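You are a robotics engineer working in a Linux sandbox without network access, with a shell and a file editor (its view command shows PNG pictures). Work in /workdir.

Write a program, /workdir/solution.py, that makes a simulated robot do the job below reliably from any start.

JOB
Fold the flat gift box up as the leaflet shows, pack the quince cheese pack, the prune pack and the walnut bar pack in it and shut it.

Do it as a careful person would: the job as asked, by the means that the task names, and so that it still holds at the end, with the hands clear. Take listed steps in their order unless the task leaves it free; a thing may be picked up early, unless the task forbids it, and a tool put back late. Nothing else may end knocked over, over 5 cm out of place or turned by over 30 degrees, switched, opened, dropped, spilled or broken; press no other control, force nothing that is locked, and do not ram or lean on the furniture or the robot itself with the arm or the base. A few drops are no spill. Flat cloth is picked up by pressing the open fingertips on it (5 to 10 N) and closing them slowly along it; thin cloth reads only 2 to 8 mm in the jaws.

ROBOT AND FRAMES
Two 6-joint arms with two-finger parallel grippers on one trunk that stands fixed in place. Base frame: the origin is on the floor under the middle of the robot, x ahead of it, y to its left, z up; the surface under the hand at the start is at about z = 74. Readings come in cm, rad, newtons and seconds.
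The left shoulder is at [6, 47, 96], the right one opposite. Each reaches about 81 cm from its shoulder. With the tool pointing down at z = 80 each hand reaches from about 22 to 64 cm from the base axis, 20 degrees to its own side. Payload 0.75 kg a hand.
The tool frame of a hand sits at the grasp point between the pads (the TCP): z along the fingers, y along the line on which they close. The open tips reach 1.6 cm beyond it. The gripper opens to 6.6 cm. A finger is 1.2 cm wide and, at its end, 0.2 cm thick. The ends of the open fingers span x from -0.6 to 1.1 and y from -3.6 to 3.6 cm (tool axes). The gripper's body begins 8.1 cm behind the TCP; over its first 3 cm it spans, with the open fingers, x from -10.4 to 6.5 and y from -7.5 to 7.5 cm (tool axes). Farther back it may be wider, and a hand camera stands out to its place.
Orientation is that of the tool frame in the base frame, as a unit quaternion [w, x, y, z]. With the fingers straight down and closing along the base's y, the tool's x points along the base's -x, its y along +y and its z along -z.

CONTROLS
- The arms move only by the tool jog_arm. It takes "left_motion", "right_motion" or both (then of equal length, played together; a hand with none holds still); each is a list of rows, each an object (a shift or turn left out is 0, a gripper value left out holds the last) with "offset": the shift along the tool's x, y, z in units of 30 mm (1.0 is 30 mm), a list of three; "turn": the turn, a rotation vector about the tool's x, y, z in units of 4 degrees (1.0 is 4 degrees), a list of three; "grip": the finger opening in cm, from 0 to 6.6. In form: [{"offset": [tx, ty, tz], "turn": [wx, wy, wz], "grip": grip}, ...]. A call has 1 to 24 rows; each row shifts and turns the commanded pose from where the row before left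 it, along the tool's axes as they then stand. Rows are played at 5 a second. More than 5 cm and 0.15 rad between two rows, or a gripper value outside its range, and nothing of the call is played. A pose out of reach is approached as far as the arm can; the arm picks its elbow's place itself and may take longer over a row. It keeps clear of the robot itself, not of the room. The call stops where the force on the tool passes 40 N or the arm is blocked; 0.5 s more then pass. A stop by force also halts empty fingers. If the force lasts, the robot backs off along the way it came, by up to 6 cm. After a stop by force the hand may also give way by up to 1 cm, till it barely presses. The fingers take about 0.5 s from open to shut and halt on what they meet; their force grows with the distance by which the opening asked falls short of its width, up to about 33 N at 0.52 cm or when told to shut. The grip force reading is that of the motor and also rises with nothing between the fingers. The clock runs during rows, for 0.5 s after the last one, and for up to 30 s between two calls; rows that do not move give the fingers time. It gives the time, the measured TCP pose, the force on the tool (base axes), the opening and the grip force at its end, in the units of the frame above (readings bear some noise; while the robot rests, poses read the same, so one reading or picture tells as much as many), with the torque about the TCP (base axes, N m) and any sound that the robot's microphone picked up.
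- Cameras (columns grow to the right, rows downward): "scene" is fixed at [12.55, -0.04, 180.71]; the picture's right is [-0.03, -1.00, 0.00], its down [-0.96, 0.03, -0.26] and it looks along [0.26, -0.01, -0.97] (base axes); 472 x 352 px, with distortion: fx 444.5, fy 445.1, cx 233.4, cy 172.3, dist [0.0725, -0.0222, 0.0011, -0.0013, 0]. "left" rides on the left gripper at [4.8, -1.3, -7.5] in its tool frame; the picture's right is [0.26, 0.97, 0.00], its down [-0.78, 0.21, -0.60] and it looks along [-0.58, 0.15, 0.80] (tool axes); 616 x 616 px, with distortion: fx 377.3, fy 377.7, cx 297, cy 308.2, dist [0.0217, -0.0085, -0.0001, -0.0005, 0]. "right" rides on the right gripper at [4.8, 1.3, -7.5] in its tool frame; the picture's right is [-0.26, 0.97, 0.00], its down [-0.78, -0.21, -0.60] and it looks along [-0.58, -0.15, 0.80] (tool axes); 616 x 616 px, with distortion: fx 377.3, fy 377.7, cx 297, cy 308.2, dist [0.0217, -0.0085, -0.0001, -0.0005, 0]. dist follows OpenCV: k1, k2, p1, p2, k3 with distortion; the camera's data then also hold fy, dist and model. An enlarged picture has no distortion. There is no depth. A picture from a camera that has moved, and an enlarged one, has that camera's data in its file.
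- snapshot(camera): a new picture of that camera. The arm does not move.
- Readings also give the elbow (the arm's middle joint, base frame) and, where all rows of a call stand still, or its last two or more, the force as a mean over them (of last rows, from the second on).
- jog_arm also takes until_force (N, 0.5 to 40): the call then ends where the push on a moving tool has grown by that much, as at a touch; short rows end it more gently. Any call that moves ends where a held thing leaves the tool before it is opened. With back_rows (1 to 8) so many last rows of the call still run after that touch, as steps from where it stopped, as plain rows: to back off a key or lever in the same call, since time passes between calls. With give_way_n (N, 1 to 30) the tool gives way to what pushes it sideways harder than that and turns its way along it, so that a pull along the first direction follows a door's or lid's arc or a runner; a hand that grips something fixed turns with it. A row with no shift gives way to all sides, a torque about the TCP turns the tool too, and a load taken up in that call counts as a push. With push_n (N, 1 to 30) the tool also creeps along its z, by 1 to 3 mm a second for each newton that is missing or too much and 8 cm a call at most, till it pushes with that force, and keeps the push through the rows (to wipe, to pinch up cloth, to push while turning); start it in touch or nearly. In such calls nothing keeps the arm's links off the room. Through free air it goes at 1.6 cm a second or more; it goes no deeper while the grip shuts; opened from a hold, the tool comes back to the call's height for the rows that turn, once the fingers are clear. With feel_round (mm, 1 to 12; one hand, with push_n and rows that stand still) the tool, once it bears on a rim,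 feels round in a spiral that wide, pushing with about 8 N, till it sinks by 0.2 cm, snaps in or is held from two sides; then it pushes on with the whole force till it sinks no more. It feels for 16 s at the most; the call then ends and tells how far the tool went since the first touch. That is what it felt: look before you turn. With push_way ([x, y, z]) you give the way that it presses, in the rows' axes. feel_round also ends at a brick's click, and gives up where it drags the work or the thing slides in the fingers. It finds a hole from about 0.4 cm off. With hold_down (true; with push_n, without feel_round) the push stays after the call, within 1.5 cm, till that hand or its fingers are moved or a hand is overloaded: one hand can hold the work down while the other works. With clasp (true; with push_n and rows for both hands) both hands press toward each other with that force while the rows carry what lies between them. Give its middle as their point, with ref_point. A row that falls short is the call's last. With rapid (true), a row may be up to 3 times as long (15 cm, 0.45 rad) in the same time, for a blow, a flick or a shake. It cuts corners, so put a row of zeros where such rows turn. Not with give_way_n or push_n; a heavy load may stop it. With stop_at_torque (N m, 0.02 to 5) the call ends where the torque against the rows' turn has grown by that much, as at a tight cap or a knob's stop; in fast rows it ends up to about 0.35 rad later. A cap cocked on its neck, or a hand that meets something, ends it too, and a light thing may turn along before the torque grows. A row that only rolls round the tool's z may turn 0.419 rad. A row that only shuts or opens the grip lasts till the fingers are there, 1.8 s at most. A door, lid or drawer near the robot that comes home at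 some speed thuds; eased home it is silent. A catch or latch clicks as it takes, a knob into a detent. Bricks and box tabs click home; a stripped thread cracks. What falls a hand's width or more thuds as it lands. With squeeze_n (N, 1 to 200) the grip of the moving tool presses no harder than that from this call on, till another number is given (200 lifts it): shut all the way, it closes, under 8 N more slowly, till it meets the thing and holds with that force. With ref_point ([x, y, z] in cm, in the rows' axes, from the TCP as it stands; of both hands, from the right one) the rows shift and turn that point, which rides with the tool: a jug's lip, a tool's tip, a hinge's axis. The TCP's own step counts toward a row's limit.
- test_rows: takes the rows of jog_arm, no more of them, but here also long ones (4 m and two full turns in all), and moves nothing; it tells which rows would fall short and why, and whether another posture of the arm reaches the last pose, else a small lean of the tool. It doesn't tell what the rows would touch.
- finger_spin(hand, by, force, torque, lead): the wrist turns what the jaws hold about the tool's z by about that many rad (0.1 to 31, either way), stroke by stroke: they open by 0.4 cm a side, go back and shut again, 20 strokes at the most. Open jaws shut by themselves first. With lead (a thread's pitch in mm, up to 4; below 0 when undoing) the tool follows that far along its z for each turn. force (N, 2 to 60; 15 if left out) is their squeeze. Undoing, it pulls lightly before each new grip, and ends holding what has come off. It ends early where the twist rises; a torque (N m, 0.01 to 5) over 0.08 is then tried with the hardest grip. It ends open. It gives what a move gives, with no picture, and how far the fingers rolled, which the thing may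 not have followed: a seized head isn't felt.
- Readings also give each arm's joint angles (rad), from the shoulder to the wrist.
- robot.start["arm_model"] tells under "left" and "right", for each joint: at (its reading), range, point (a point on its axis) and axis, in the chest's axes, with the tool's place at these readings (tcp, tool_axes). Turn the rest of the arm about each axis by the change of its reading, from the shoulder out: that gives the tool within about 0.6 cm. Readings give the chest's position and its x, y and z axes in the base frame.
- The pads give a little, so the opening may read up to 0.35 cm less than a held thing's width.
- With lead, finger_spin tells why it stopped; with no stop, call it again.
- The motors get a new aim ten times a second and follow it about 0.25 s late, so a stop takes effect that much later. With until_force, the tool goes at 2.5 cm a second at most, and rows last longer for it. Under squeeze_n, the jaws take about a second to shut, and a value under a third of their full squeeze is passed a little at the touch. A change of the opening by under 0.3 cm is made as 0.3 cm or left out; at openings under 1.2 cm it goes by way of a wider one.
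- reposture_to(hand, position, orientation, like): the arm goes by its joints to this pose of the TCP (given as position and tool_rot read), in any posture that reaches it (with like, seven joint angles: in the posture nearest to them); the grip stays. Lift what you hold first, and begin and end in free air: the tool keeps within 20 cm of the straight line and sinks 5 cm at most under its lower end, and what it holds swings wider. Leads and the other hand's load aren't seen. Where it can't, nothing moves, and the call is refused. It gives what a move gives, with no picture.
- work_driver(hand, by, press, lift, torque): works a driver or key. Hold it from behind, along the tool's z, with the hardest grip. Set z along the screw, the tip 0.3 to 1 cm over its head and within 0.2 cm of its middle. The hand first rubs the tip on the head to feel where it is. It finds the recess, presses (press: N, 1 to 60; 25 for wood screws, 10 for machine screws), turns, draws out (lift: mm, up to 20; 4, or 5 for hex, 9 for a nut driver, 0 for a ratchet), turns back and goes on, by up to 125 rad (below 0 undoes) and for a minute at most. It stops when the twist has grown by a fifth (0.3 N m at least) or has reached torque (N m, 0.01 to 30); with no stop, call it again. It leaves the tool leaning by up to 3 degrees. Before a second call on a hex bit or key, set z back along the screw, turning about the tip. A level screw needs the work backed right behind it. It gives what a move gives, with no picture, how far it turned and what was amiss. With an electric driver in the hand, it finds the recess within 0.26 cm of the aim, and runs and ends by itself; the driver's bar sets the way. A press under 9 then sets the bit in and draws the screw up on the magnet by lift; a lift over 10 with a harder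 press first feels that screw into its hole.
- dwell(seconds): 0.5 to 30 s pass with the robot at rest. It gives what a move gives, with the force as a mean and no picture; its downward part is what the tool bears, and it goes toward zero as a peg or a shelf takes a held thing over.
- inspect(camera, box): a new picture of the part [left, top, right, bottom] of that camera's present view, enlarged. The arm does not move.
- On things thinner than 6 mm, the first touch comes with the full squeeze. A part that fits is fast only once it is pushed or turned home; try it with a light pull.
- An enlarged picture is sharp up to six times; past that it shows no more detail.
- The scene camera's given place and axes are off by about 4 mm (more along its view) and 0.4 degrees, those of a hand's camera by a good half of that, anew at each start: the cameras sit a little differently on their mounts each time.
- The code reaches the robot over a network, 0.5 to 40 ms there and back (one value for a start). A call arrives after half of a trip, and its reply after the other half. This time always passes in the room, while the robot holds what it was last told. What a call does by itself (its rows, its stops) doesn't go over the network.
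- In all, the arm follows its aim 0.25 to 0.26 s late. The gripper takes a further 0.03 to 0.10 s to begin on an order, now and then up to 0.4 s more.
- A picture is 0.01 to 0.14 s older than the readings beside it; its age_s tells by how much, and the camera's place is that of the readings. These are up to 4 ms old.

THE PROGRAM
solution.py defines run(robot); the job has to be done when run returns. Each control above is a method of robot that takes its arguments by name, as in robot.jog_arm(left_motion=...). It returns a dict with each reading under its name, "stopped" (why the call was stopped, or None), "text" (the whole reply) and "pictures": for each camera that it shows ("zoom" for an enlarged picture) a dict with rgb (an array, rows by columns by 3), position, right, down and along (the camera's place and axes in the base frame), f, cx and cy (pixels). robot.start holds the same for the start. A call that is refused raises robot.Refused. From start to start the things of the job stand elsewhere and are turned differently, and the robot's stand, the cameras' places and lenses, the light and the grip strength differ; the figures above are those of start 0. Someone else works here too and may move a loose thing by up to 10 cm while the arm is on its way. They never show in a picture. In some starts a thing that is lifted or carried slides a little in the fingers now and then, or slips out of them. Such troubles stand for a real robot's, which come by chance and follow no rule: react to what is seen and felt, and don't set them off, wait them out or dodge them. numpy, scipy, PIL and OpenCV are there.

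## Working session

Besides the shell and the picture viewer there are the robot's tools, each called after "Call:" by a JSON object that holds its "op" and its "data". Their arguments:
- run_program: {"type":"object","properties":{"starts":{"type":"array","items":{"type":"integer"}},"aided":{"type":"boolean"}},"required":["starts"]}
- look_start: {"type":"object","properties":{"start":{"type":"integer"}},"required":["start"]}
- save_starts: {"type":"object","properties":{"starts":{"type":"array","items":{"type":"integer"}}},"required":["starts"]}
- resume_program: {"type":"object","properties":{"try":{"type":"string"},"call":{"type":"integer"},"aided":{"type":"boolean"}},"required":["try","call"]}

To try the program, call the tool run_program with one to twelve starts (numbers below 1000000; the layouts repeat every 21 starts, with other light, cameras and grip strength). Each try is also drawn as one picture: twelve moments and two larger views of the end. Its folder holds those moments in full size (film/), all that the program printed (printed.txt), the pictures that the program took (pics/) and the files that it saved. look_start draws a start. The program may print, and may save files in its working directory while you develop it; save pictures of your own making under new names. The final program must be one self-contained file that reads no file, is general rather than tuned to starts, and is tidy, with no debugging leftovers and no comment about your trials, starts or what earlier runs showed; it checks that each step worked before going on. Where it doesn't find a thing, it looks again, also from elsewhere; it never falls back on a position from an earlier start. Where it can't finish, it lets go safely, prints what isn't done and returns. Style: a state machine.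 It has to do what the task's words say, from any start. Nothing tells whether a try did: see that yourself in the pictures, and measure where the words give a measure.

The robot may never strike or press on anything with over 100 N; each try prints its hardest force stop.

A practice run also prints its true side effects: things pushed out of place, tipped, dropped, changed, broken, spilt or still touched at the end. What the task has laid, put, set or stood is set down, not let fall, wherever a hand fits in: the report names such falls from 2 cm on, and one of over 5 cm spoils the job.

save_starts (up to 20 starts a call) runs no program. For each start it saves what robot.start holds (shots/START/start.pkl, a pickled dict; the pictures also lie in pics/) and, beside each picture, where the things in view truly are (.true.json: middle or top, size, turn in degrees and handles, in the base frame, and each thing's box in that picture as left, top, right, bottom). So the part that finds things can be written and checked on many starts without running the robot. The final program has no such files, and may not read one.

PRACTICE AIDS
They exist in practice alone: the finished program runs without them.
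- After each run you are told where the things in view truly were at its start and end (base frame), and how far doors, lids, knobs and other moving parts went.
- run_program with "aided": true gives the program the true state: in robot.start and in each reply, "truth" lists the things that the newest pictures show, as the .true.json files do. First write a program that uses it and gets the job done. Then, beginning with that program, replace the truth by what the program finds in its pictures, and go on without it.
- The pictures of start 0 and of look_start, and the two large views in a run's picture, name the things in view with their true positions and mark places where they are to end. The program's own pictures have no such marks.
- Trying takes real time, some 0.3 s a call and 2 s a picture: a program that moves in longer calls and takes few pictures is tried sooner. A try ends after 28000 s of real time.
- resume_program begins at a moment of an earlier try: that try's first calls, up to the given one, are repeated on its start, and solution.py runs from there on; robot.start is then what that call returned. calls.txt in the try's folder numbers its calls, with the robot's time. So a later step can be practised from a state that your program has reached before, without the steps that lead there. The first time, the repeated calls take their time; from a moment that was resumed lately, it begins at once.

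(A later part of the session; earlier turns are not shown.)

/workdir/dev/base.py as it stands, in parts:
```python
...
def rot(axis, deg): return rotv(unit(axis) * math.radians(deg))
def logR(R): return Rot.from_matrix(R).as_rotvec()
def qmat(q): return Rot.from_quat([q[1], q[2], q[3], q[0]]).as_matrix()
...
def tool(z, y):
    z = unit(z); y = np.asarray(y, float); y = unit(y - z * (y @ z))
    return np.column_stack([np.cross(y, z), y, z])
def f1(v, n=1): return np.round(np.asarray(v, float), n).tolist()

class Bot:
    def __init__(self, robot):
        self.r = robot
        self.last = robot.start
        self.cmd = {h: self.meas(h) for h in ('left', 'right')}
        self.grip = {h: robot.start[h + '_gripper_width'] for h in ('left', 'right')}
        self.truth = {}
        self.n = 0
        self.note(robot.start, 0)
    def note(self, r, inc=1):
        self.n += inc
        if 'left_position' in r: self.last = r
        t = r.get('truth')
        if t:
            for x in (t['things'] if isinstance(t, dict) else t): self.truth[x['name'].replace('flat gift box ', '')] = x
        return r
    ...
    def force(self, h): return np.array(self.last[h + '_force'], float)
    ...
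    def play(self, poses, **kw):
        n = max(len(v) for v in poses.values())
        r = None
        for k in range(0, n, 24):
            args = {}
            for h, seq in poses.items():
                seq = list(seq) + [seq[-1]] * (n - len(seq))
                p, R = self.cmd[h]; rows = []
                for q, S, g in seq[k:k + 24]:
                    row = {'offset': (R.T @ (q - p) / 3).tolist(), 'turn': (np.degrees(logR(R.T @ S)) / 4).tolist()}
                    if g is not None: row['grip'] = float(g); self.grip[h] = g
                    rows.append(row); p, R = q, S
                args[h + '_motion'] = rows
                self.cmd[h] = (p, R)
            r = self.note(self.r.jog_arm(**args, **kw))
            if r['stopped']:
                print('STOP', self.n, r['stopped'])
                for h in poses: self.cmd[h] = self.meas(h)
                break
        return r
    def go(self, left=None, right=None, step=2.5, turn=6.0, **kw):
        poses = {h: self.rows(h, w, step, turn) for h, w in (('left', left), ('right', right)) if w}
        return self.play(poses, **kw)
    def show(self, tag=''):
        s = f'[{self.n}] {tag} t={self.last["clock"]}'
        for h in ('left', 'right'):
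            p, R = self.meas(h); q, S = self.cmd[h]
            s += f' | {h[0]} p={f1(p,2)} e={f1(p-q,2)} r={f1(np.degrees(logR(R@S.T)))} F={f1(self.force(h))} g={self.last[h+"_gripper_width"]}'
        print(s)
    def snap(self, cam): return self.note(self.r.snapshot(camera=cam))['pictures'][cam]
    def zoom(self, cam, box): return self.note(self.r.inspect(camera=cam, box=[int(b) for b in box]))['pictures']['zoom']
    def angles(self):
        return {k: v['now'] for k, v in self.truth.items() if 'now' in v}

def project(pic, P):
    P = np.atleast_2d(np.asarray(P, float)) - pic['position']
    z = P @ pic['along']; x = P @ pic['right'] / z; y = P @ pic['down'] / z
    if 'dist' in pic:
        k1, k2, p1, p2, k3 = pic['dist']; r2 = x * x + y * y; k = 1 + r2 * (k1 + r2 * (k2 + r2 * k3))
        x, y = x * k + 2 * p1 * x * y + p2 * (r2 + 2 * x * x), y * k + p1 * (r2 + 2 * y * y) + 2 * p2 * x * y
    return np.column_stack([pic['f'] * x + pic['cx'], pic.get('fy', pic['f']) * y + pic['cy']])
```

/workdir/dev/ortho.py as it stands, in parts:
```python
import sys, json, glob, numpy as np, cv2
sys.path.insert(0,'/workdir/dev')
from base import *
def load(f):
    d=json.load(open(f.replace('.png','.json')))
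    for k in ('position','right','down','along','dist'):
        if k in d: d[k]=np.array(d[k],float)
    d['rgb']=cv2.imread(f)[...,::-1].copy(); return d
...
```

Call:
{"op": "run_program", "data": {"starts": [5]}}

```text
start 5: the program ran to its end; ended at 69 s after 52 calls; force stops 0; side effects: none; picture: runs/005_start5/film.png
truly, at the start (base frame, cm): flat gift box middle [33.8, 5.1, 74.1], turned -8.0 degrees; quince cheese pack middle [29.9, -26.1, 75.1], turned -164.0 degrees; flat gift box inside top [33.8, 5.3, 74.3], turned -8.0 degrees; prune pack middle [32.3, -41.4, 75.1], turned -73.0 degrees; walnut bar pack middle [42.2, -21.0, 75.0], turned 80.0 degrees; flat gift box front wall middle [32.1, -6.5, 74.1], turned to -0.0 degrees (shut 90.0, open 0.0); flat gift box wall top middle [31.7, -9.3, 74.1], turned to -0.0 degrees (shut 90.0, open 0.0); flat gift box left front ear middle [21.0, -4.9, 74.1], turned to -0.0 degrees (shut 90.0, open 0.0); flat gift box left side middle [22.6, 6.7, 74.1], turned to 0.0 degrees (shut 90.0, open 0.0); flat gift box inner wall middle [31.3, -12.1, 74.1], turned to 0.0 degrees (shut 90.0, open 0.0); flat gift box right front ear middle [43.2, -8.1, 74.1], turned to -0.0 degrees (shut 90.0, open 0.0); flat gift box right side middle [44.9, 3.6, 74.1], turned to 0.0 degrees (shut 90.0, open 0.0); flat gift box back wall middle [35.4, 16.8, 74.1], turned to -0.0 degrees (shut 90.0, open 0.0); flat gift box left back ear middle [24.3, 18.3, 74.1], turned to 0.0 degrees (shut 90.0, open 0.0); flat gift box right back ear middle [46.5, 15.1, 74.1], turned to 0.0 degrees (shut 90.0, open 0.0); flat gift box lid middle [37.0, 27.9, 74.1], turned to 0.0 degrees (shut 90.0, open 0.0)
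truly, at the end (base frame, cm): flat gift box middle [33.8, 5.1, 74.1], turned -8.0 degrees; quince cheese pack middle [29.9, -26.1, 75.1], turned -164.0 degrees; flat gift box inside top [33.8, 5.3, 74.3], turned -8.0 degrees; prune pack middle [32.3, -41.4, 75.1], turned -73.0 degrees; walnut bar pack middle [42.2, -21.0, 75.0], turned 80.0 degrees; flat gift box front wall middle [32.1, -6.5, 74.1], turned to -0.0 degrees (shut 90.0, open 0.0); flat gift box wall top middle [31.7, -9.3, 74.1], turned to -0.0 degrees (shut 90.0, open 0.0); flat gift box inner wall middle [31.3, -12.1, 74.1], turned to 0.0 degrees (shut 90.0, open 0.0); flat gift box right front ear middle [43.2, -8.1, 74.1], turned to -0.0 degrees (shut 90.0, open 0.0); flat gift box right side middle [44.9, 3.6, 74.1], turned to 0.0 degrees (shut 90.0, open 0.0); flat gift box left front ear middle [21.0, -4.9, 74.1], turned to -0.0 degrees (shut 90.0, open 0.0); flat gift box left side middle [22.6, 6.7, 74.1], turned to 0.0 degrees (shut 90.0, open 0.0); flat gift box back wall middle [35.4, 16.8, 74.1], turned to -0.0 degrees (shut 90.0, open 0.0); flat gift box right back ear middle [46.5, 15.1, 74.1], turned to 0.0 degrees (shut 90.0, open 0.0); flat gift box left back ear middle [24.3, 18.3, 74.1], turned to 0.0 degrees (shut 90.0, open 0.0); flat gift box lid middle [37.0, 27.9, 74.1], turned to 0.0 degrees (shut 90.0, open 0.0)
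truly, parts that move: flat gift box front wall turns from 90 (shut) to 0 (open) degrees: -0 at the start, -0 to -0 on the way, -0 at the end; flat gift box wall top turns from 90 (shut) to 0 (open) degrees: -0 at the start, -0 to -0 on the way, -0 at the end; flat gift box left front ear turns from 90 (shut) to 0 (open) degrees: -0 at the start, -0 to -0 on the way, -0 at the end; flat gift box left side turns from 90 (shut) to 0 (open) degrees: 0 at the start, 0 to 0 on the way, 0 at the end; flat gift box inner wall turns from 90 (shut) to 0 (open) degrees: 0 at the start, 0 to 0 on the way, 0 at the end; flat gift box right front ear turns from 90 (shut) to 0 (open) degrees: -0 at the start, -0 to -0 on the way, -0 at the end; flat gift box right side turns from 90 (shut) to 0 (open) degrees: 0 at the start, 0 to 0 on the way, 0 at the end; flat gift box back wall turns from 90 (shut) to 0 (open) degrees: -0 at the start, -0 to -0 on the way, -0 at the end
29.77, 45.07, 104.63] e=[-0.23, 0.07, -0.37] r=[-1.3, 0.3, 0.2] F=[1.2, -0.4, -0.1] g=6.59 | r p=[16.13, 1.22, 90.04] e=[-16.87, 1.22, 8.04] r=[1.2, 42.3, 5.1] F=[-2.3, -11.1, -1.4] g=6.59
[28] right t=45.8 | l p=[29.77, 45.07, 104.63] e=[-0.23, 0.07, -0.37] r=[-1.3, 0.3, 0.2] F=[0.6, -1.6, 0.6] g=6.59 | r p=[15.71, 1.43, 90.0] e=[-17.29, 1.43, 8.0] r=[0.4, 42.0, 5.3] F=[-6.6, -9.7, 2.8] g=6.59
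[30] right t=47.5 | l p=[29.77, 45.08, 104.63] e=[-0.23, 0.08, -0.37] r=[-1.3, 0.3, 0.2] F=[2.0, -0.5, 0.1] g=6.59 | r p=[22.86, 1.49, 97.3] e=[-10.14, 1.49, 5.3] r=[0.8, 42.9, 4.7] F=[-9.2, -16.0, -2.8] g=6.59
[33] left t=56.1 | l p=[33.0, 0.16, 92.38] e=[0.0, 0.16, 0.38] r=[-0.1, 0.3, -0.0] F=[-7.7, 14.4, -2.1] g=6.59 | r p=[32.53, -43.17, 106.02] e=[2.53, 1.83, 1.02] r=[1.9, 43.4, 5.4] F=[0.8, 1.1, -3.5] g=6.59
[35] left t=57.5 | l p=[33.21, -0.24, 82.96] e=[0.21, -0.24, 0.96] r=[-1.0, -0.2, 0.1] F=[0.8, -1.2, 3.1] g=6.59 | r p=[32.54, -43.18, 106.04] e=[2.54, 1.82, 1.04] r=[1.9, 43.4, 5.4] F=[1.7, 0.7, -3.1] g=6.59
[37] left t=61.0 | l p=[33.24, -0.18, 82.56] e=[0.24, -0.18, 0.56] r=[-0.6, -0.3, -0.3] F=[0.5, 0.0, 2.5] g=6.59 | r p=[32.55, -43.21, 106.09] e=[2.55, 1.79, 1.09] r=[1.9, 43.3, 5.4] F=[1.1, 1.0, -3.2] g=6.59
[40] left t=63.3 | l p=[33.15, -0.21, 82.42] e=[0.15, -0.21, 0.42] r=[-0.6, -1.2, -154.4] F=[2.5, -5.6, 0.6] g=6.59 | r p=[32.55, -43.21, 106.11] e=[2.55, 1.79, 1.11] r=[1.9, 43.2, 5.4] F=[1.5, 1.4, -2.4] g=6.59
[42] left t=64.7 | l p=[33.35, 0.04, 82.41] e=[0.35, 0.04, 0.41] r=[7.0, -37.8, -150.0] F=[-7.8, 13.3, 1.7] g=6.59 | r p=[32.55, -43.21, 106.12] e=[2.55, 1.79, 1.12] r=[1.9, 43.2, 5.4] F=[2.2, 1.3, -2.1] g=6.59
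[44] left t=65.4 | l p=[33.36, 0.03, 82.45] e=[0.36, 0.03, 0.45] r=[45.7, 36.5, 113.8] F=[-7.6, 14.5, 1.8] g=6.59 | r p=[32.55, -43.21, 106.13] e=[2.55, 1.79, 1.13] r=[1.9, 43.2, 5.4] F=[1.7, -0.1, -1.7] g=6.59
[46] left t=66.2 | l p=[33.19, 0.1, 82.43] e=[0.19, 0.1, 0.43] r=[-12.6, 10.2, 115.2] F=[-7.5, 11.4, 1.7] g=6.59 | r p=[32.56, -43.22, 106.14] e=[2.56, 1.78, 1.14] r=[1.9, 43.2, 5.4] F=[3.1, 1.5, -1.6] g=6.59
[48] left t=67.2 | l p=[33.3, 0.42, 81.25] e=[0.3, 0.42, -0.75] r=[45.8, -7.5, 107.8] F=[11.0, -19.5, -3.4] g=6.59 | r p=[32.56, -43.22, 106.14] e=[2.56, 1.78, 1.14] r=[1.9, 43.1, 5.4] F=[0.7, 0.0, -2.2] g=6.59
[50] left t=68.1 | l p=[34.33, -0.52, 83.86] e=[1.33, -0.52, -8.14] r=[15.4, -6.0, 114.5] F=[-5.7, 7.9, 1.7] g=6.59 | r p=[32.57, -43.23, 106.16] e=[2.57, 1.77, 1.16] r=[1.9, 43.1, 5.4] F=[1.1, 1.0, -2.3] g=6.59
```

```bash
cd /workdir; sed -e 's/| l.*| r/| r/' runs/005_start5/printed.txt | head -12; cat runs/005_start5/calls.txt | head -40 | tr '\n' ';'; python3 -c "
import pickle
L=pickle.load(open('runs/005_start5/log.pkl','rb'))
for h,n,r,q in L: print(h,n,r[h+'_joint angles'], r['stopped'], [l for l in r['text'].split('\n') if ':' not in l or 'short' in l])
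"; python3 -c "
import cv2,glob,numpy as np
f=sorted(glob.glob('runs/005_start5/pics/*zoom*.png'))
ims=[cv2.imread(x) for x in f]; ims.append(ims[0]*0)
cv2.imwrite('/tmp/a.png',np.vstack([np.hstack(ims[:3]),np.hstack(ims[3:])]))
"
```

```text
[3] H t=8.9 | r p=[33.29, 4.59, 104.38] e=[0.29, -0.41, -0.62] r=[-1.5, 0.3, -0.7] F=[-5.2, -8.2, 1.9] g=6.59
[8] H t=12.7 | r p=[33.17, 4.9, 104.49] e=[0.17, -0.1, -0.51] r=[-1.7, 48.7, -0.4] F=[-5.4, -5.9, 0.4] g=0.0
[13] right t=22.9 | r p=[22.87, 1.48, 97.26] e=[-10.13, 1.48, 5.26] r=[0.6, 42.5, 4.9] F=[-8.7, -15.2, -2.6] g=6.59
[15] right t=24.2 | r p=[16.13, 1.45, 89.08] e=[-16.87, 1.45, 7.08] r=[0.0, 42.7, 4.5] F=[7.4, 15.3, -1.8] g=6.59
[17] right t=27.7 | r p=[16.07, 1.33, 89.12] e=[-16.93, 1.33, 7.12] r=[0.3, 42.6, 5.1] F=[2.5, 3.8, -4.1] g=6.59
[20] right t=35.0 | r p=[16.07, 1.31, 89.22] e=[-16.93, 1.31, 7.22] r=[-0.1, 42.7, 4.1] F=[2.8, 5.9, -2.3] g=6.59
[22] right t=37.1 | r p=[15.63, 1.51, 89.4] e=[-17.37, 1.51, 7.4] r=[0.1, 42.8, 5.4] F=[4.2, 8.1, -5.1] g=6.59
[24] right t=40.6 | r p=[15.72, 1.41, 89.42] e=[-17.28, 1.41, 7.42] r=[0.4, 42.1, 5.6] F=[2.4, 4.7, -4.0] g=6.59
[26] right t=43.2 | r p=[16.13, 1.22, 90.04] e=[-16.87, 1.22, 8.04] r=[1.2, 42.3, 5.1] F=[-2.3, -11.1, -1.4] g=6.59
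[28] right t=45.8 | r p=[15.71, 1.43, 90.0] e=[-17.29, 1.43, 8.0] r=[0.4, 42.0, 5.3] F=[-6.6, -9.7, 2.8] g=6.59
[30] right t=47.5 | r p=[22.86, 1.49, 97.3] e=[-10.14, 1.49, 5.3] r=[0.8, 42.9, 4.7] F=[-9.2, -16.0, -2.8] g=6.59
[33] left t=56.1 | r p=[32.53, -43.17, 106.02] e=[2.53, 1.83, 1.02] r=[1.9, 43.4, 5.4] F=[0.8, 1.1, -3.5] g=6.59
1 4.3 s jog_arm;2 4.3 s snapshot;3 8.9 s jog_arm;4 8.9 s inspect;5 8.9 s inspect;6 10.6 s jog_arm;7 10.6 s inspect;8 12.7 s jog_arm;9 12.7 s inspect;10 12.7 s inspect;11 18.1 s jog_arm;12 19.6 s jog_arm;13 22.9 s jog_arm;14 22.9 s snapshot;15 24.2 s jog_arm;16 24.2 s snapshot;17 27.7 s jog_arm;18 27.7 s snapshot;19 33.2 s jog_arm;20 35.0 s jog_arm;21 35.0 s snapshot;22 37.1 s jog_arm;23 37.1 s snapshot;24 40.6 s jog_arm;25 40.6 s snapshot;26 43.2 s jog_arm;27 43.2 s snapshot;28 45.8 s jog_arm;29 45.8 s snapshot;30 47.5 s jog_arm;31 47.5 s snapshot;32 51.8 s jog_arm;33 56.1 s jog_arm;34 56.1 s snapshot;35 57.5 s jog_arm;36 57.5 s snapshot;37 61.0 s jog_arm;38 61.0 s snapshot;39 62.6 s jog_arm;40 63.3 s jog_arm;right 14 [1.016, 0.935, 0.0, 0.536, 0.679, 2.032, 1.122] None []
right 16 [1.121, 0.805, 0.0, 1.065, 0.646, 1.663, 0.969] None []
right 18 [1.121, 0.796, 0.0, 1.077, 0.644, 1.655, 2.524] None []
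right 21 [1.121, 0.794, 0.0, 1.077, 0.642, 1.658, -0.599] None []
right 23 [1.042, 0.468, 0.0, 1.869, 1.401, 0.963, -1.29] None []
right 25 [1.04, 0.463, 0.0, 1.878, 1.408, 0.96, 0.262] None []
right 27 [1.283, 0.557, 0.0, 1.309, 0.211, 1.307, 1.145] None []
right 29 [1.009, 0.845, 0.0, 1.236, 1.093, 1.684, 0.829] None []
right 31 [1.012, 0.937, 0.0, 0.536, 0.689, 2.032, 1.127] None []
left 34 [1.045, 0.716, 0.0, 0.935, 0.005, 1.492, 1.044] None []
left 36 [1.047, 0.806, 0.0, 1.087, 0.005, 1.23, 1.045] None []
left 38 [1.047, 0.812, 0.0, 1.093, 0.002, 1.225, 2.611] None []
left 41 [1.044, 0.813, 0.0, 1.094, 0.014, 1.22, 3.056] None ['left hand out of reach, approached as far as the arm can: row 1 (row 1: joint 6 at its end (1 is at the shoulder); short by 0.1 cm and 0.105 rad)']
left 43 [1.044, 1.203, 0.0, 0.358, -0.003, 1.874, 3.058] None ['left hand out of reach, approached as far as the arm can: row 4 (row 4: joint 2, 6 at its end (1 is at the shoulder); short by 0.2 cm and 0.087 rad)']
left 45 [1.044, 1.204, 0.0, 0.354, -0.003, 1.876, 3.058] None ['left hand out of reach, approached as far as the arm can: row 1 (row 1: joint 2, 6 at its end (1 is at the shoulder); short by 0.1 cm and 0.105 rad)']
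left 47 [1.044, 1.222, 0.0, 0.323, 0.003, 1.902, 3.058] None ['left hand out of reach, approached as far as the arm can: row 1 (row 1: joint 2, 6 at its end (1 is at the shoulder); short by 0.1 cm and 0.087 rad)']
left 49 [1.044, 0.981, 0.0, 0.82, -0.009, 1.515, 3.058] None ['left hand out of reach, approached as far as the arm can: row 2 (row 2: joint 6 at its end (1 is at the shoulder); short by 0.2 cm and 0.052 rad)']
left 51 [1.026, 1.213, 0.0, 0.279, 0.021, 1.89, 3.04] None ['left hand out of reach, approached as far as the arm can: row 2 (row 2: joint 2, 6 at its end (1 is at the shoulder); short by 1.5 cm and 0.07 rad)']
```

View /tmp/a.png

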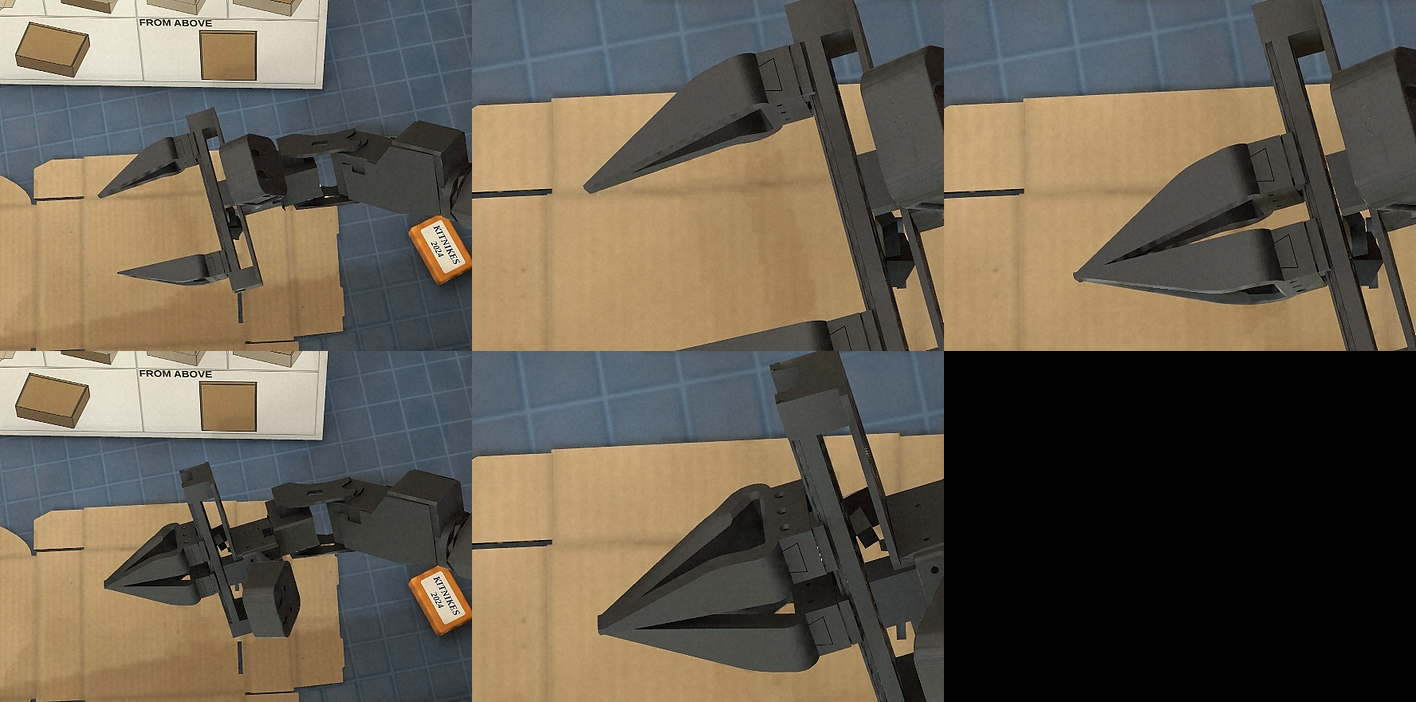

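```bash
cd /workdir/dev; cat > kin.py <<'E'
UPPER, UPPER_BEND, FORE, WRIST = 30.594, 0.1974, 30.0, 19.97
LIMITS = np.array([[-3.054, 3.054], [-1.815, 1.2217], [0.035, 3.106], [-3.054, 3.054], [-1.832, 2.199], [-3.054, 3.054]])
SHOULDER = np.array([6.0, -47.0, 96.0])
MIRROR = {'left': np.diag([1.0, -1.0, 1.0]), 'right': np.eye(3)}
TOOL0 = np.array([[0.0, 0, 1], [0, 1, 0], [-1, 0, 0]])
def Rx(a): c, s = math.cos(a), math.sin(a); return np.array([[1, 0, 0], [0, c, -s], [0, s, c]])
def Ry(a): c, s = math.cos(a), math.sin(a); return np.array([[c, 0, s], [0, 1, 0], [-s, 0, c]])
def Rz(a): c, s = math.cos(a), math.sin(a); return np.array([[c, -s, 0], [s, c, 0], [0, 0, 1]])
def fk(h, q, full=False):
    M = MIRROR[h]; A = Rz(q[0])
    e = SHOULDER + A @ Ry(q[1] + UPPER_BEND) @ [0, 0, UPPER]
    F = A @ Ry(q[1] + q[2] - math.pi / 2); w = e + F[:, 0] * FORE
    G = F @ Rx(q[3]); H = G @ Ry(q[4]); R = H @ Rx(q[5]) @ TOOL0
    p = w + R[:, 2] * WRIST
    if full:
        s = -1 if h == 'left' else 1
        axes = [s * M @ a for a in (A[:, 2], A[:, 1], A[:, 1], F[:, 0], G[:, 1], H[:, 0])]
        pts = [M @ a for a in (SHOULDER, SHOULDER, e, w, w, w)]
        return M @ p, M @ R @ M, np.array(axes), np.array(pts)
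    return M @ p, M @ R @ M
def ik(h, p, R, near=None):
    M = MIRROR[h]; p = M @ p; R = M @ R @ M
    w = p - R[:, 2] * WRIST - SHOULDER
    q0 = math.atan2(w[1], w[0]); r = math.hypot(w[0], w[1]); d = math.hypot(r, w[2])
    c = (d * d - UPPER ** 2 - FORE ** 2) / (2 * UPPER * FORE)
    if abs(c) > 1: return None
    bend = math.acos(c)
    q1 = math.atan2(r, w[2]) - math.atan2(FORE * math.sin(bend), UPPER + FORE * c) - UPPER_BEND
    q2 = bend + UPPER_BEND
    W = (Rz(q0) @ Ry(q1 + q2 - math.pi / 2)).T @ R @ TOOL0.T
    b = math.acos(max(-1, min(1, W[0, 0])))
    sols = [np.array([q0, q1, q2, math.atan2(s * W[1, 0], -s * W[2, 0]), s * b, math.atan2(s * W[0, 1], s * W[0, 2])]) for s in (1, -1)]
    if near is None: return sols[0]
    for q in sols:
        for i in (3, 5): q[i] = near[i] + (q[i] - near[i] + math.pi) % (2 * math.pi) - math.pi
    return min(sols, key=lambda q: np.abs(q - near).sum())
def jac(h, q):
    p, R, ax, pt = fk(h, q, True)
    return np.vstack([np.cross(ax, p - pt).T, ax.T])
def joints(r, h): return np.delete(np.array(r[h + '_joint angles'], float), 2)
E
cat > model.py <<'E'
CARD = 0.3
def _mirror(poly): return [(-x, y) for x, y in poly][::-1]
def _flip(poly): return [(x, -y) for x, y in poly][::-1]
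def _sym(half): return list(half) + _mirror(half)
_SIDE = [(8.65, -8.83), (13.72, -8.83), (13.72, 8.83), (8.65, 8.83)]
_FEAR = [(8.97, -14.72), (12.5, -14.72), (13.5, -12.73), (13.5, -8.83), (8.97, -8.83)]
_BEAR = [(8.97, 8.83), (13.5, 8.83), (13.5, 12.55), (12.5, 14.52), (8.97, 14.52)]
_WING = [(8.25, 14.8), (9.05, 14.97), (9.85, 15.5), (10.65, 16.45), (11.5, 17.8), (12.4, 19.45), (12.4, 28.95), (8.25, 30.55)]
# name: parent, a point of the crease, its axis, outline (anticlockwise, in the flat blank)
PANELS = {
    'base': (None, None, None, _sym([(8.65, -9.16), (8.65, 9.16)])),
    'far': ('base', (8.65, 0), (0, -1), _SIDE),
    'near': ('base', (-8.65, 0), (0, 1), _mirror(_SIDE)),
    'far_fe': ('far', (0, -8.83), (-1, 0), _FEAR),
    'near_fe': ('near', (0, -8.83), (-1, 0), _mirror(_FEAR)),
    'far_be': ('far', (0, 8.83), (1, 0), _BEAR),
    'near_be': ('near', (0, 8.83), (1, 0), _mirror(_BEAR)),
    'front': ('base', (0, -9.16), (-1, 0), _sym([(8.72, -14.26), (8.72, -9.16)])),
    'top': ('front', (0, -14.26), (-1, 0), _sym([(8.35, -14.93), (8.35, -14.26)])),
    'inner': ('top', (0, -14.93), (-1, 0), _sym([(3.0, -19.72), (3.2, -20.04), (6.25, -20.04), (6.45, -19.72), (8.03, -19.72), (8.33, -14.93)])),
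    'back': ('base', (0, 9.16), (1, 0), _sym([(8.62, 9.16), (8.62, 14.26)])),
    'lid': ('back', (0, 14.26), (1, 0), _sym([(8.22, 14.26), (8.22, 31.3)])),
    'far_wing': ('lid', (8.25, 0), (0, -1), _WING),
    'near_wing': ('lid', (-8.25, 0), (0, 1), _mirror(_WING)),
    'flap': ('lid', (0, 31.3), (1, 0), _sym([(7.68, 31.3), (6.5, 35.5)])),
}
def panel_frames(ang):
    """Each panel's (R, t): flat blank coordinates (z = 0 in mid card) to box coordinates."""
    out = {'base': (np.eye(3), np.zeros(3))}
    for n, (par, pt, ax, _) in PANELS.items():
        if par is None: continue
        a = math.radians(ang.get(n, 0.0)); c = np.array([pt[0], pt[1], 0.0])
        Q = Rx(a * ax[0]) if ax[0] else Ry(a * ax[1])
        R, t = out[par]
        out[n] = (R @ Q, t + R @ (c - Q @ c))
    return out
E
cat > off.py <<'E'
import sys,json,pickle,glob
sys.path.insert(0,'/workdir/dev')
for _f in ('base','kin','model'): exec(open(f'/workdir/dev/{_f}.py').read())
def load(f):
    d=json.load(open(f.replace('.png','.json')))
    for k in ('position','right','down','along','dist'):
        if k in d: d[k]=np.array(d[k],float)
    d['rgb']=cv2.imread(f)[...,::-1].copy(); return d
def sheet(ims,cols,path='/tmp/a.png',size=None):
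    if size: ims=[cv2.resize(i,size,interpolation=cv2.INTER_AREA) for i in ims]
    ims=list(ims)
    while len(ims)%cols: ims.append(ims[0]*0)
    cv2.imwrite(path,np.vstack([np.hstack(ims[i:i+cols]) for i in range(0,len(ims),cols)])[...,::-1])
E
cat > /tmp/t.py <<'E'
exec(open('/workdir/dev/off.py').read())
L=pickle.load(open('/workdir/runs/005_start5/log.pkl','rb'))
ims=[]
for h,n,r,q in L:
    j=joints(r,h); p,R=fk(h,j); P=np.array(r[h+'_position']); S=qmat(r[h+'_tool_rot'])
    print(h,n,f1(p-P,2),f1(np.degrees(logR(R@S.T))), f1(ik(h,P,S,j)-j,3))
    im=q['rgb'].copy(); Rb=rot([0,0,1],-8.1)
    for nme,(par,pt,ax,poly) in PANELS.items():
        W=np.array([33.8,5.1,74.3])+np.array([(x,y,0) for x,y in poly])@Rb.T
        if ((W-q['position'])@q['along']).min()>3: cv2.polylines(im,[project(q,W).astype(np.int32)],True,(255,0,0),1)
    ims.append(im)
sheet([ims[i] for i in (0,9,10,11,12,15)],3,size=(500,500))
E
python3 /tmp/t.py
```

```text
right 14 [-0.03, 0.02, -0.02] [0.1, 0.0, 0.1] [-0.001, 0.0, -0.001, 0.0, 0.001, 0.002]
right 16 [-0.03, -0.01, -0.09] [-0.1, 0.2, 0.0] [0.0, -0.003, 0.001, -0.002, -0.002, 0.0]
right 18 [0.01, 0.03, -0.04] [0.0, 0.0, -0.0] [0.0, -0.001, 0.001, -0.0, 0.001, 0.0]
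right 21 [0.02, -0.01, -0.05] [-0.0, -0.1, 0.1] [-0.0, -0.0, 0.0, 0.003, 0.001, 0.001]
right 23 [0.03, 0.05, -0.04] [-0.0, -0.1, 0.0] [-0.001, -0.001, 0.002, 0.002, 0.002, -0.001]
right 25 [-0.01, 0.01, -0.02] [0.0, 0.1, -0.0] [-0.0, -0.001, 0.0, -0.002, -0.001, 0.001]
right 27 [-0.05, 0.06, -0.03] [-0.0, 0.1, 0.1] [-0.0, -0.003, 0.004, -0.002, -0.002, 0.001]
right 29 [-0.02, 0.04, -0.09] [-0.0, -0.0, 0.0] [-0.001, -0.002, 0.002, 0.0, 0.001, 0.0]
right 31 [0.05, 0.01, -0.05] [-0.0, 0.1, -0.0] [0.001, -0.004, 0.005, -0.001, -0.002, -0.001]
left 34 [0.06, 0.0, -0.06] [0.0, -0.1, -0.0] [0.001, -0.002, 0.001, 0.001, 0.0, 0.001]
left 36 [0.03, -0.11, 0.02] [-0.0, -0.1, -0.1] [-0.001, -0.003, 0.007, 0.001, -0.003, 0.001]
left 38 [-0.03, -0.01, -0.08] [0.0, 0.1, -0.0] [-0.0, -0.002, 0.0, -0.001, 0.0, 0.001]
left 41 [0.04, -0.06, -0.02] [-0.1, 0.0, -0.0] [0.001, -0.001, 0.002, -0.002, 0.001, 0.002]
left 43 [0.04, -0.01, -0.04] [-0.2, -0.0, -0.1] [0.001, 0.005, -0.011, -0.001, 0.009, 0.002]
left 45 [0.04, -0.02, -0.03] [-0.1, -0.0, -0.1] [0.0, -0.004, 0.007, 0.0, -0.002, 0.002]
left 47 [0.03, -0.01, -0.09] [-0.0, -0.0, -0.0] [0.0, 0.0, -0.003, 0.0, 0.004, 0.001]
left 49 [0.01, -0.02, -0.06] [0.0, 0.0, -0.0] [-0.0, -0.003, 0.003, 0.0, -0.001, 0.0]
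left 51 [0.02, -0.03, -0.0] [-0.0, -0.1, -0.0] [-0.0, 0.001, -0.002, 0.001, 0.003, 0.0]
```

View /tmp/a.png

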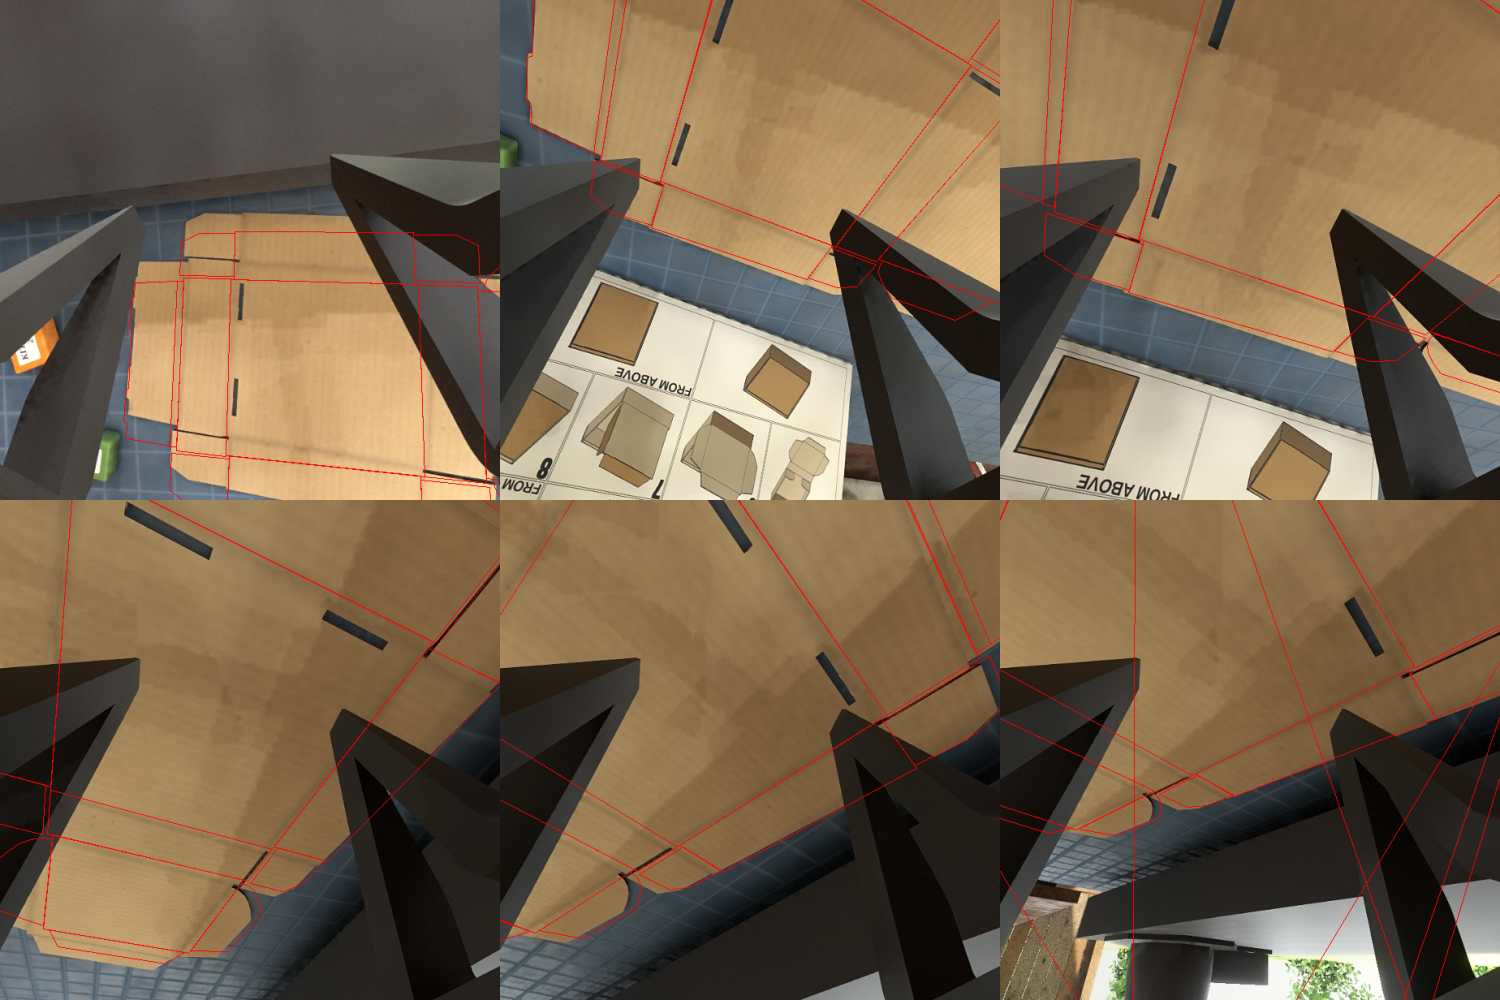

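```bash
cd /workdir/dev; python3 - <<'E'
s=open('base.py').read()
s=s.replace("""            if r['stopped']:
                print('STOP', self.n, r['stopped'])
""","""            odd = [l for l in r['text'].split('\\n') if l and l.split(':')[0] not in r]
            if odd: log('  ODD', self.n, odd)
            for key in r:
                if 'sound' in key or 'heard' in key: log('  SOUND', self.n, r[key])
            if r['stopped'] or 'out of reach' in r['text']:
                log('STOP', self.n, r['stopped'])
""")
s=s.replace("        print(s)\n","        log(s, {k: v for k, v in self.angles().items() if abs(v) > 0.5}, self.boxs())\n")
s=s.replace("class Bot:","""def log(*a):
    with open('log.txt', 'a') as f: print(*a, file=f)
SHORT = {'left side': 'near', 'right side': 'far', 'left front ear': 'near_fe', 'right front ear': 'far_fe', 'left back ear': 'near_be', 'right back ear': 'far_be', 'front wall': 'front', 'wall top': 'top', 'inner wall': 'inner', 'back wall': 'back', 'lid': 'lid', 'left lid wing': 'near_wing', 'right lid wing': 'far_wing', 'lid flap': 'flap'}
class Bot:""")
s=s.replace("return {k: v['now'] for k, v in self.truth.items() if 'now' in v}","""return {SHORT[k] + ('' if v['seen'] == self.n else '?'): v['now'] for k, v in self.truth.items() if 'now' in v}
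    def boxs(self):
        v = self.truth.get('flat gift box')
        return '' if v is None else f"box {v['centre']} {v['yaw']} {v['tilt']}" + ('' if v['seen'] == self.n else '?')""")
s=s.replace("self.truth[x['name'].replace('flat gift box ', '')] = x","self.truth[x['name'].replace('flat gift box ', '')] = dict(x, seen=self.n)")
s=s.replace("""        n = max(len(v) for v in poses.values())
""","""        n = max(len(v) for v in poses.values())
        for h, seq in poses.items():
            q = joints(self.last, h)
            for p, R, g in seq:
                q = ik(h, p, R, q)
                if q is None or (q < LIMITS[:, 0]).any() or (q > LIMITS[:, 1]).any():
                    log('IK FAIL', h, f1(p), q); raise RuntimeError('ik')
""")
s=s.replace("""s += f' | {h[0]} p={f1(p,2)} e={f1(p-q,2)} r={f1(np.degrees(logR(R@S.T)))} F={f1(self.force(h))} g={self.last[h+"_gripper_width"]}'""","""if hs and h[0] not in hs: continue
            s += f' | {h[0]} p={f1(p)} e={f1(p-q)} r={f1(np.degrees(logR(R@S.T)),0)} F={f1(self.force(h),0)} g={self.last[h+"_gripper_width"]}'""").replace("def show(self, tag=''):","def show(self, tag='', hs=None):")
open('base.py','w').write(s)
E
cat > e3.py <<'E'
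def run(robot):
    b = Bot(robot)
    c=np.array([33.8,5.1,74.0]); Rb=rot([0,0,1],-8.1)
    def P(tip,z,y,g,off=(0,0,1.6)):
        R=Rb@tool(z,y); return (c+Rb@np.array(tip,float)-R@np.array(off,float),R,g)
    H=lambda z:P([0,-4,z],[0.1,.65,-1],[1,0,0],4.0)
    b.go(left=[([36,25,95],tool([0,0,-1],[0,1,0]))], right=[H(15)]); b.show('a')
    b.go(right=[H(2)]); b.show('b','r')
    for z in (0,-1,-2,-3):
        b.go(right=[H(z)]); b.show('press','r')
    def L(X,Z,t=15): return P([X,5,Z],[-math.tan(math.radians(t)),-.3,-1],[1,0,0],6.6,(0,3.3,1.6))
    b.go(left=[L(15,10),L(15,2)]); b.show('c','l')
    b.snap('scene'); b.snap('left')
    b.go(left=[L(15,-.6)]); b.show('down','l')
    for X in (14,13,12.2):
        b.go(left=[L(X,-.3)]); b.show('in','l')
    b.snap('left')
    for a in (10,20,30,45):
        r=3.6; b.go(left=[L(8.65+r*math.cos(math.radians(a)),5*math.sin(math.radians(a))+.3)]); b.show('up%d'%a,'l')
    b.snap('left'); b.snap('scene')
    b.go(left=[L(16,3)]); b.show('rel','l')
    b.snap('left'); b.show('','l')
E
./mk base.py kin.py model.py e3.py
```

```text
(no output)
```

Call:
{"op": "run_program", "data": {"starts": [5], "aided": true}}

```text
start 5: the program ran to its end; ended at 21 s after 22 calls; force stops 1, the hardest at 40 N; side effects: sweet box is still touched; picture: runs/006_start5/film.png
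truly, at the start (base frame, cm): flat gift box middle [33.8, 5.1, 74.1], turned -8.0 degrees; quince cheese pack middle [29.9, -26.1, 75.1], turned -164.0 degrees; flat gift box inside top [33.8, 5.3, 74.3], turned -8.0 degrees; prune pack middle [32.3, -41.4, 75.1], turned -73.0 degrees; walnut bar pack middle [42.2, -21.0, 75.0], turned 80.0 degrees; flat gift box front wall middle [32.1, -6.5, 74.1], turned to -0.0 degrees (shut 90.0, open 0.0); flat gift box wall top middle [31.7, -9.3, 74.1], turned to -0.0 degrees (shut 90.0, open 0.0); flat gift box left front ear middle [21.0, -4.9, 74.1], turned to -0.0 degrees (shut 90.0, open 0.0); flat gift box left side middle [22.6, 6.7, 74.1], turned to 0.0 degrees (shut 90.0, open 0.0); flat gift box inner wall middle [31.3, -12.1, 74.1], turned to 0.0 degrees (shut 90.0, open 0.0); flat gift box right front ear middle [43.2, -8.1, 74.1], turned to -0.0 degrees (shut 90.0, open 0.0); flat gift box right side middle [44.9, 3.6, 74.1], turned to 0.0 degrees (shut 90.0, open 0.0); flat gift box back wall middle [35.4, 16.8, 74.1], turned to -0.0 degrees (shut 90.0, open 0.0); flat gift box left back ear middle [24.3, 18.3, 74.1], turned to 0.0 degrees (shut 90.0, open 0.0); flat gift box right back ear middle [46.5, 15.1, 74.1], turned to 0.0 degrees (shut 90.0, open 0.0); flat gift box lid middle [37.0, 27.9, 74.1], turned to 0.0 degrees (shut 90.0, open 0.0)
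truly, at the end (base frame, cm): flat gift box middle [33.3, 7.5, 74.1], turned -4.0 degrees; quince cheese pack middle [29.9, -26.1, 75.1], turned -164.0 degrees; flat gift box inside top [33.3, 7.7, 74.3], turned -4.0 degrees; prune pack middle [32.3, -41.4, 75.1], turned -73.0 degrees; walnut bar pack middle [42.2, -21.0, 75.0], turned 80.0 degrees; flat gift box right side middle [44.5, 6.7, 74.2], turned to 0.4 degrees (shut 90.0, open 0.0); flat gift box front wall middle [32.5, -4.2, 74.2], turned to 0.1 degrees (shut 90.0, open 0.0); flat gift box wall top middle [32.3, -7.1, 74.2], turned to -0.0 degrees (shut 90.0, open 0.0); flat gift box right back ear middle [45.3, 18.4, 74.2], turned to 0.3 degrees (shut 90.0, open 0.0); flat gift box left side middle [22.1, 8.3, 74.2], turned to 0.5 degrees (shut 90.0, open 0.0); flat gift box inner wall middle [32.1, -9.9, 74.2], turned to -0.0 degrees (shut 90.0, open 0.0); flat gift box left front ear middle [21.4, -3.4, 74.2], turned to 0.0 degrees (shut 90.0, open 0.0); flat gift box right front ear middle [43.7, -5.0, 74.2], turned to 0.1 degrees (shut 90.0, open 0.0); flat gift box back wall middle [34.1, 19.2, 74.1], turned to -0.0 degrees (shut 90.0, open 0.0); box leaflet middle [65.2, 1.7, 87.3], turned -102.0 degrees; flat gift box left back ear middle [23.0, 19.9, 74.2], turned to 0.0 degrees (shut 90.0, open 0.0)
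truly, parts that move: flat gift box front wall turns from 90 (shut) to 0 (open) degrees: -0 at the start, -0 to 0.2 on the way, 0.1 at the end; flat gift box wall top turns from 90 (shut) to 0 (open) degrees: -0 at the start, -0 to -0 on the way, -0 at the end; flat gift box left front ear turns from 90 (shut) to 0 (open) degrees: -0 at the start, -0 to -0 on the way, 0 at the end; flat gift box left side turns from 90 (shut) to 0 (open) degrees: 0 at the start, 0 to 0.5 on the way, 0.5 at the end; flat gift box inner wall turns from 90 (shut) to 0 (open) degrees: 0 at the start, 0 to 0 on the way, -0 at the end; flat gift box right front ear turns from 90 (shut) to 0 (open) degrees: -0 at the start, -0 to 0.1 on the way, 0.1 at the end; flat gift box right side turns from 90 (shut) to 0 (open) degrees: 0 at the start, 0 to 2.5 on the way, 0.4 at the end; flat gift box back wall turns from 90 (shut) to 0 (open) degrees: -0 at the start, -0 to -0 on the way, -0 at the end
```

```bash
cd /workdir; cat > dev/v <<'E'
#!/usr/bin/env python3
import sys,glob,os
exec(open('/workdir/dev/off.py').read())
a=sys.argv[1:]
runs=sorted(glob.glob('/workdir/runs/*'))
d=runs[-1]
if a and a[0].startswith('r'): d=glob.glob('/workdir/runs/%s*'%a[0][1:].zfill(3))[0]; a=a[1:]
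W=int(a[0][1:]) if a and a[0].startswith('w') else 460
if a and a[0].startswith('w'): a=a[1:]
fs=sorted(glob.glob(d+'/pics/*.png'),key=lambda f:int(os.path.basename(f).split('_')[0]))
fs=[f for f in fs if int(os.path.basename(f).split('_')[0])>0]
if a: 
    keep=[]
    for x in a:
        lo,hi=(x.split('-')+[x])[:2]
        keep+=[f for f in fs if int(lo)<=int(os.path.basename(f).split('_')[0])<=int(hi)]
    fs=keep
ims=[]
for f in fs:
    im=cv2.imread(f)[...,::-1]; s=W/max(im.shape[:2]); im=cv2.resize(im,None,fx=s,fy=s,interpolation=cv2.INTER_AREA)
    ims.append((im,os.path.basename(f)[:-4]))
Hh=max(i.shape[0] for i,_ in ims); out=[]
for im,n in ims:
    o=np.zeros((Hh,W,3),np.uint8); o[:im.shape[0],:im.shape[1]]=im[:,:W]; cv2.putText(o,n,(4,16),0,.55,(255,255,0),2); out.append(o)
sheet(out,min(len(out),max(1,1900//W)))
print(d,len(out))
E
chmod +x dev/v; cat $(ls -d runs/* | tail -1)/log.txt; dev/v
```

```text
[1] a t=4.1 | l p=[36.0, 24.8, 94.8] e=[-0.0, -0.1, -0.2] r=[-0.0, 1.0, -0.0] F=[8.0, -6.0, 0.0] g=6.59 | r p=[33.0, -0.3, 89.9] e=[-0.0, -0.6, -0.4] r=[-1.0, 0.0, 0.0] F=[-5.0, -9.0, 1.0] g=4.0 {} box [33.8, 5.1, 74.1] -8.0 0
[2] b t=5.8 | r p=[33.3, 0.2, 77.6] e=[0.3, -0.1, 0.3] r=[-0.0, -0.0, 0.0] F=[1.0, 1.0, 4.0] g=4.0 {} box [33.8, 5.1, 74.1] -8.0 0
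[3] press t=6.6 | r p=[33.4, 0.4, 76.5] e=[0.4, 0.1, 1.2] r=[0.0, -1.0, 0.0] F=[-5.0, -8.0, 16.0] g=4.0 {} box [33.9, 5.5, 74.1] -8.0 0
[4] press t=7.3 | r p=[33.7, 0.9, 76.5] e=[0.7, 0.6, 2.2] r=[2.0, -1.0, -0.0] F=[-6.0, -11.0, 22.0] g=4.0 {} box [34.2, 6.1, 74.1] -8.0 0
[5] press t=8.0 | r p=[34.0, 1.3, 76.5] e=[1.0, 1.0, 3.1] r=[2.0, -2.0, -0.0] F=[-9.0, -16.0, 28.0] g=4.0 {} box [34.5, 6.6, 74.1] -8.0 0
STOP 6 stopped in row 1 (right hand): the force on the tool passed its limit at 40 N (the readings are from after the stop); the commanded pose is now the measured one
[6] press t=9.0 | r p=[34.4, 1.8, 76.6] e=[0.0, 0.0, 0.0] r=[0.0, 0.0, 0.0] F=[2.0, 4.0, -1.0] g=4.0 {} box [34.8, 7.1, 74.1] -8.0 0
[7] c t=13.8 | l p=[46.9, 8.7, 78.4] e=[0.2, -0.3, 0.1] r=[-0.0, 0.0, 0.0] F=[-1.0, 1.0, 3.0] g=6.59 {} box [34.8, 7.1, 74.1] -8.0 0
[10] down t=14.8 | l p=[46.9, 8.7, 76.5] e=[0.2, -0.3, 0.9] r=[-0.0, 0.0, 0.0] F=[-7.0, 7.0, 11.0] g=6.51 {} box [34.8, 7.1, 74.1] -8.0 0
[11] in t=15.5 | l p=[46.8, 8.8, 76.5] e=[1.1, -0.4, 0.5] r=[-2.0, -1.0, 1.0] F=[16.0, -11.0, 3.0] g=6.59 {} box [34.8, 7.1, 74.1] -8.0 0
[12] in t=16.2 | l p=[46.0, 9.1, 76.5] e=[1.3, -0.2, 0.5] r=[-1.0, -1.0, 1.0] F=[16.0, -9.0, 3.0] g=6.59 {} box [34.8, 7.1, 74.1] -8.0 0
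[13] in t=16.9 | l p=[45.6, 9.5, 76.5] e=[1.6, 0.1, 0.5] r=[-1.0, -1.0, 1.0] F=[16.0, -9.0, 2.0] g=6.59 {} box [34.4, 7.3, 74.1] -7.0 0
[15] up10 t=17.6 | l p=[45.1, 10.0, 76.5] e=[1.2, 0.6, -0.9] r=[-0.0, -0.0, 1.0] F=[15.0, -8.0, -4.0] g=6.59 {} box [33.9, 7.4, 74.1] -6.0 0
[16] up20 t=18.3 | l p=[44.6, 10.3, 76.8] e=[0.9, 0.9, -1.5] r=[0.0, 1.0, 1.0] F=[17.0, -8.0, -7.0] g=6.59 {'far': 2.5} box [33.5, 7.5, 74.2] -4.0 0
[17] up30 t=19.1 | l p=[43.4, 9.5, 77.7] e=[-0.1, 0.0, -1.4] r=[0.0, 1.0, -0.0] F=[12.0, -9.0, -6.0] g=6.59 {} box [33.3, 7.5, 74.2] -4.0 0
[18] up45 t=19.8 | l p=[42.8, 9.5, 78.8] e=[-0.1, -0.0, -1.3] r=[0.0, 1.0, -0.0] F=[12.0, -10.0, -4.0] g=6.59 {} box [33.3, 7.5, 74.1] -4.0 0
[21] rel t=20.7 | l p=[47.4, 8.5, 79.0] e=[-0.3, -0.3, -0.3] r=[-0.0, 1.0, -0.0] F=[-14.0, 11.0, 2.0] g=6.59 {} box [33.3, 7.5, 74.1] -4.0 0
[22]  t=20.7 | l p=[47.4, 8.5, 79.0] e=[-0.3, -0.3, -0.3] r=[-0.0, 1.0, -0.0] F=[-14.0, 11.0, 2.0] g=6.59 {} box [33.3, 7.5, 74.1] -4.0 0
/workdir/runs/006_start5 6
```

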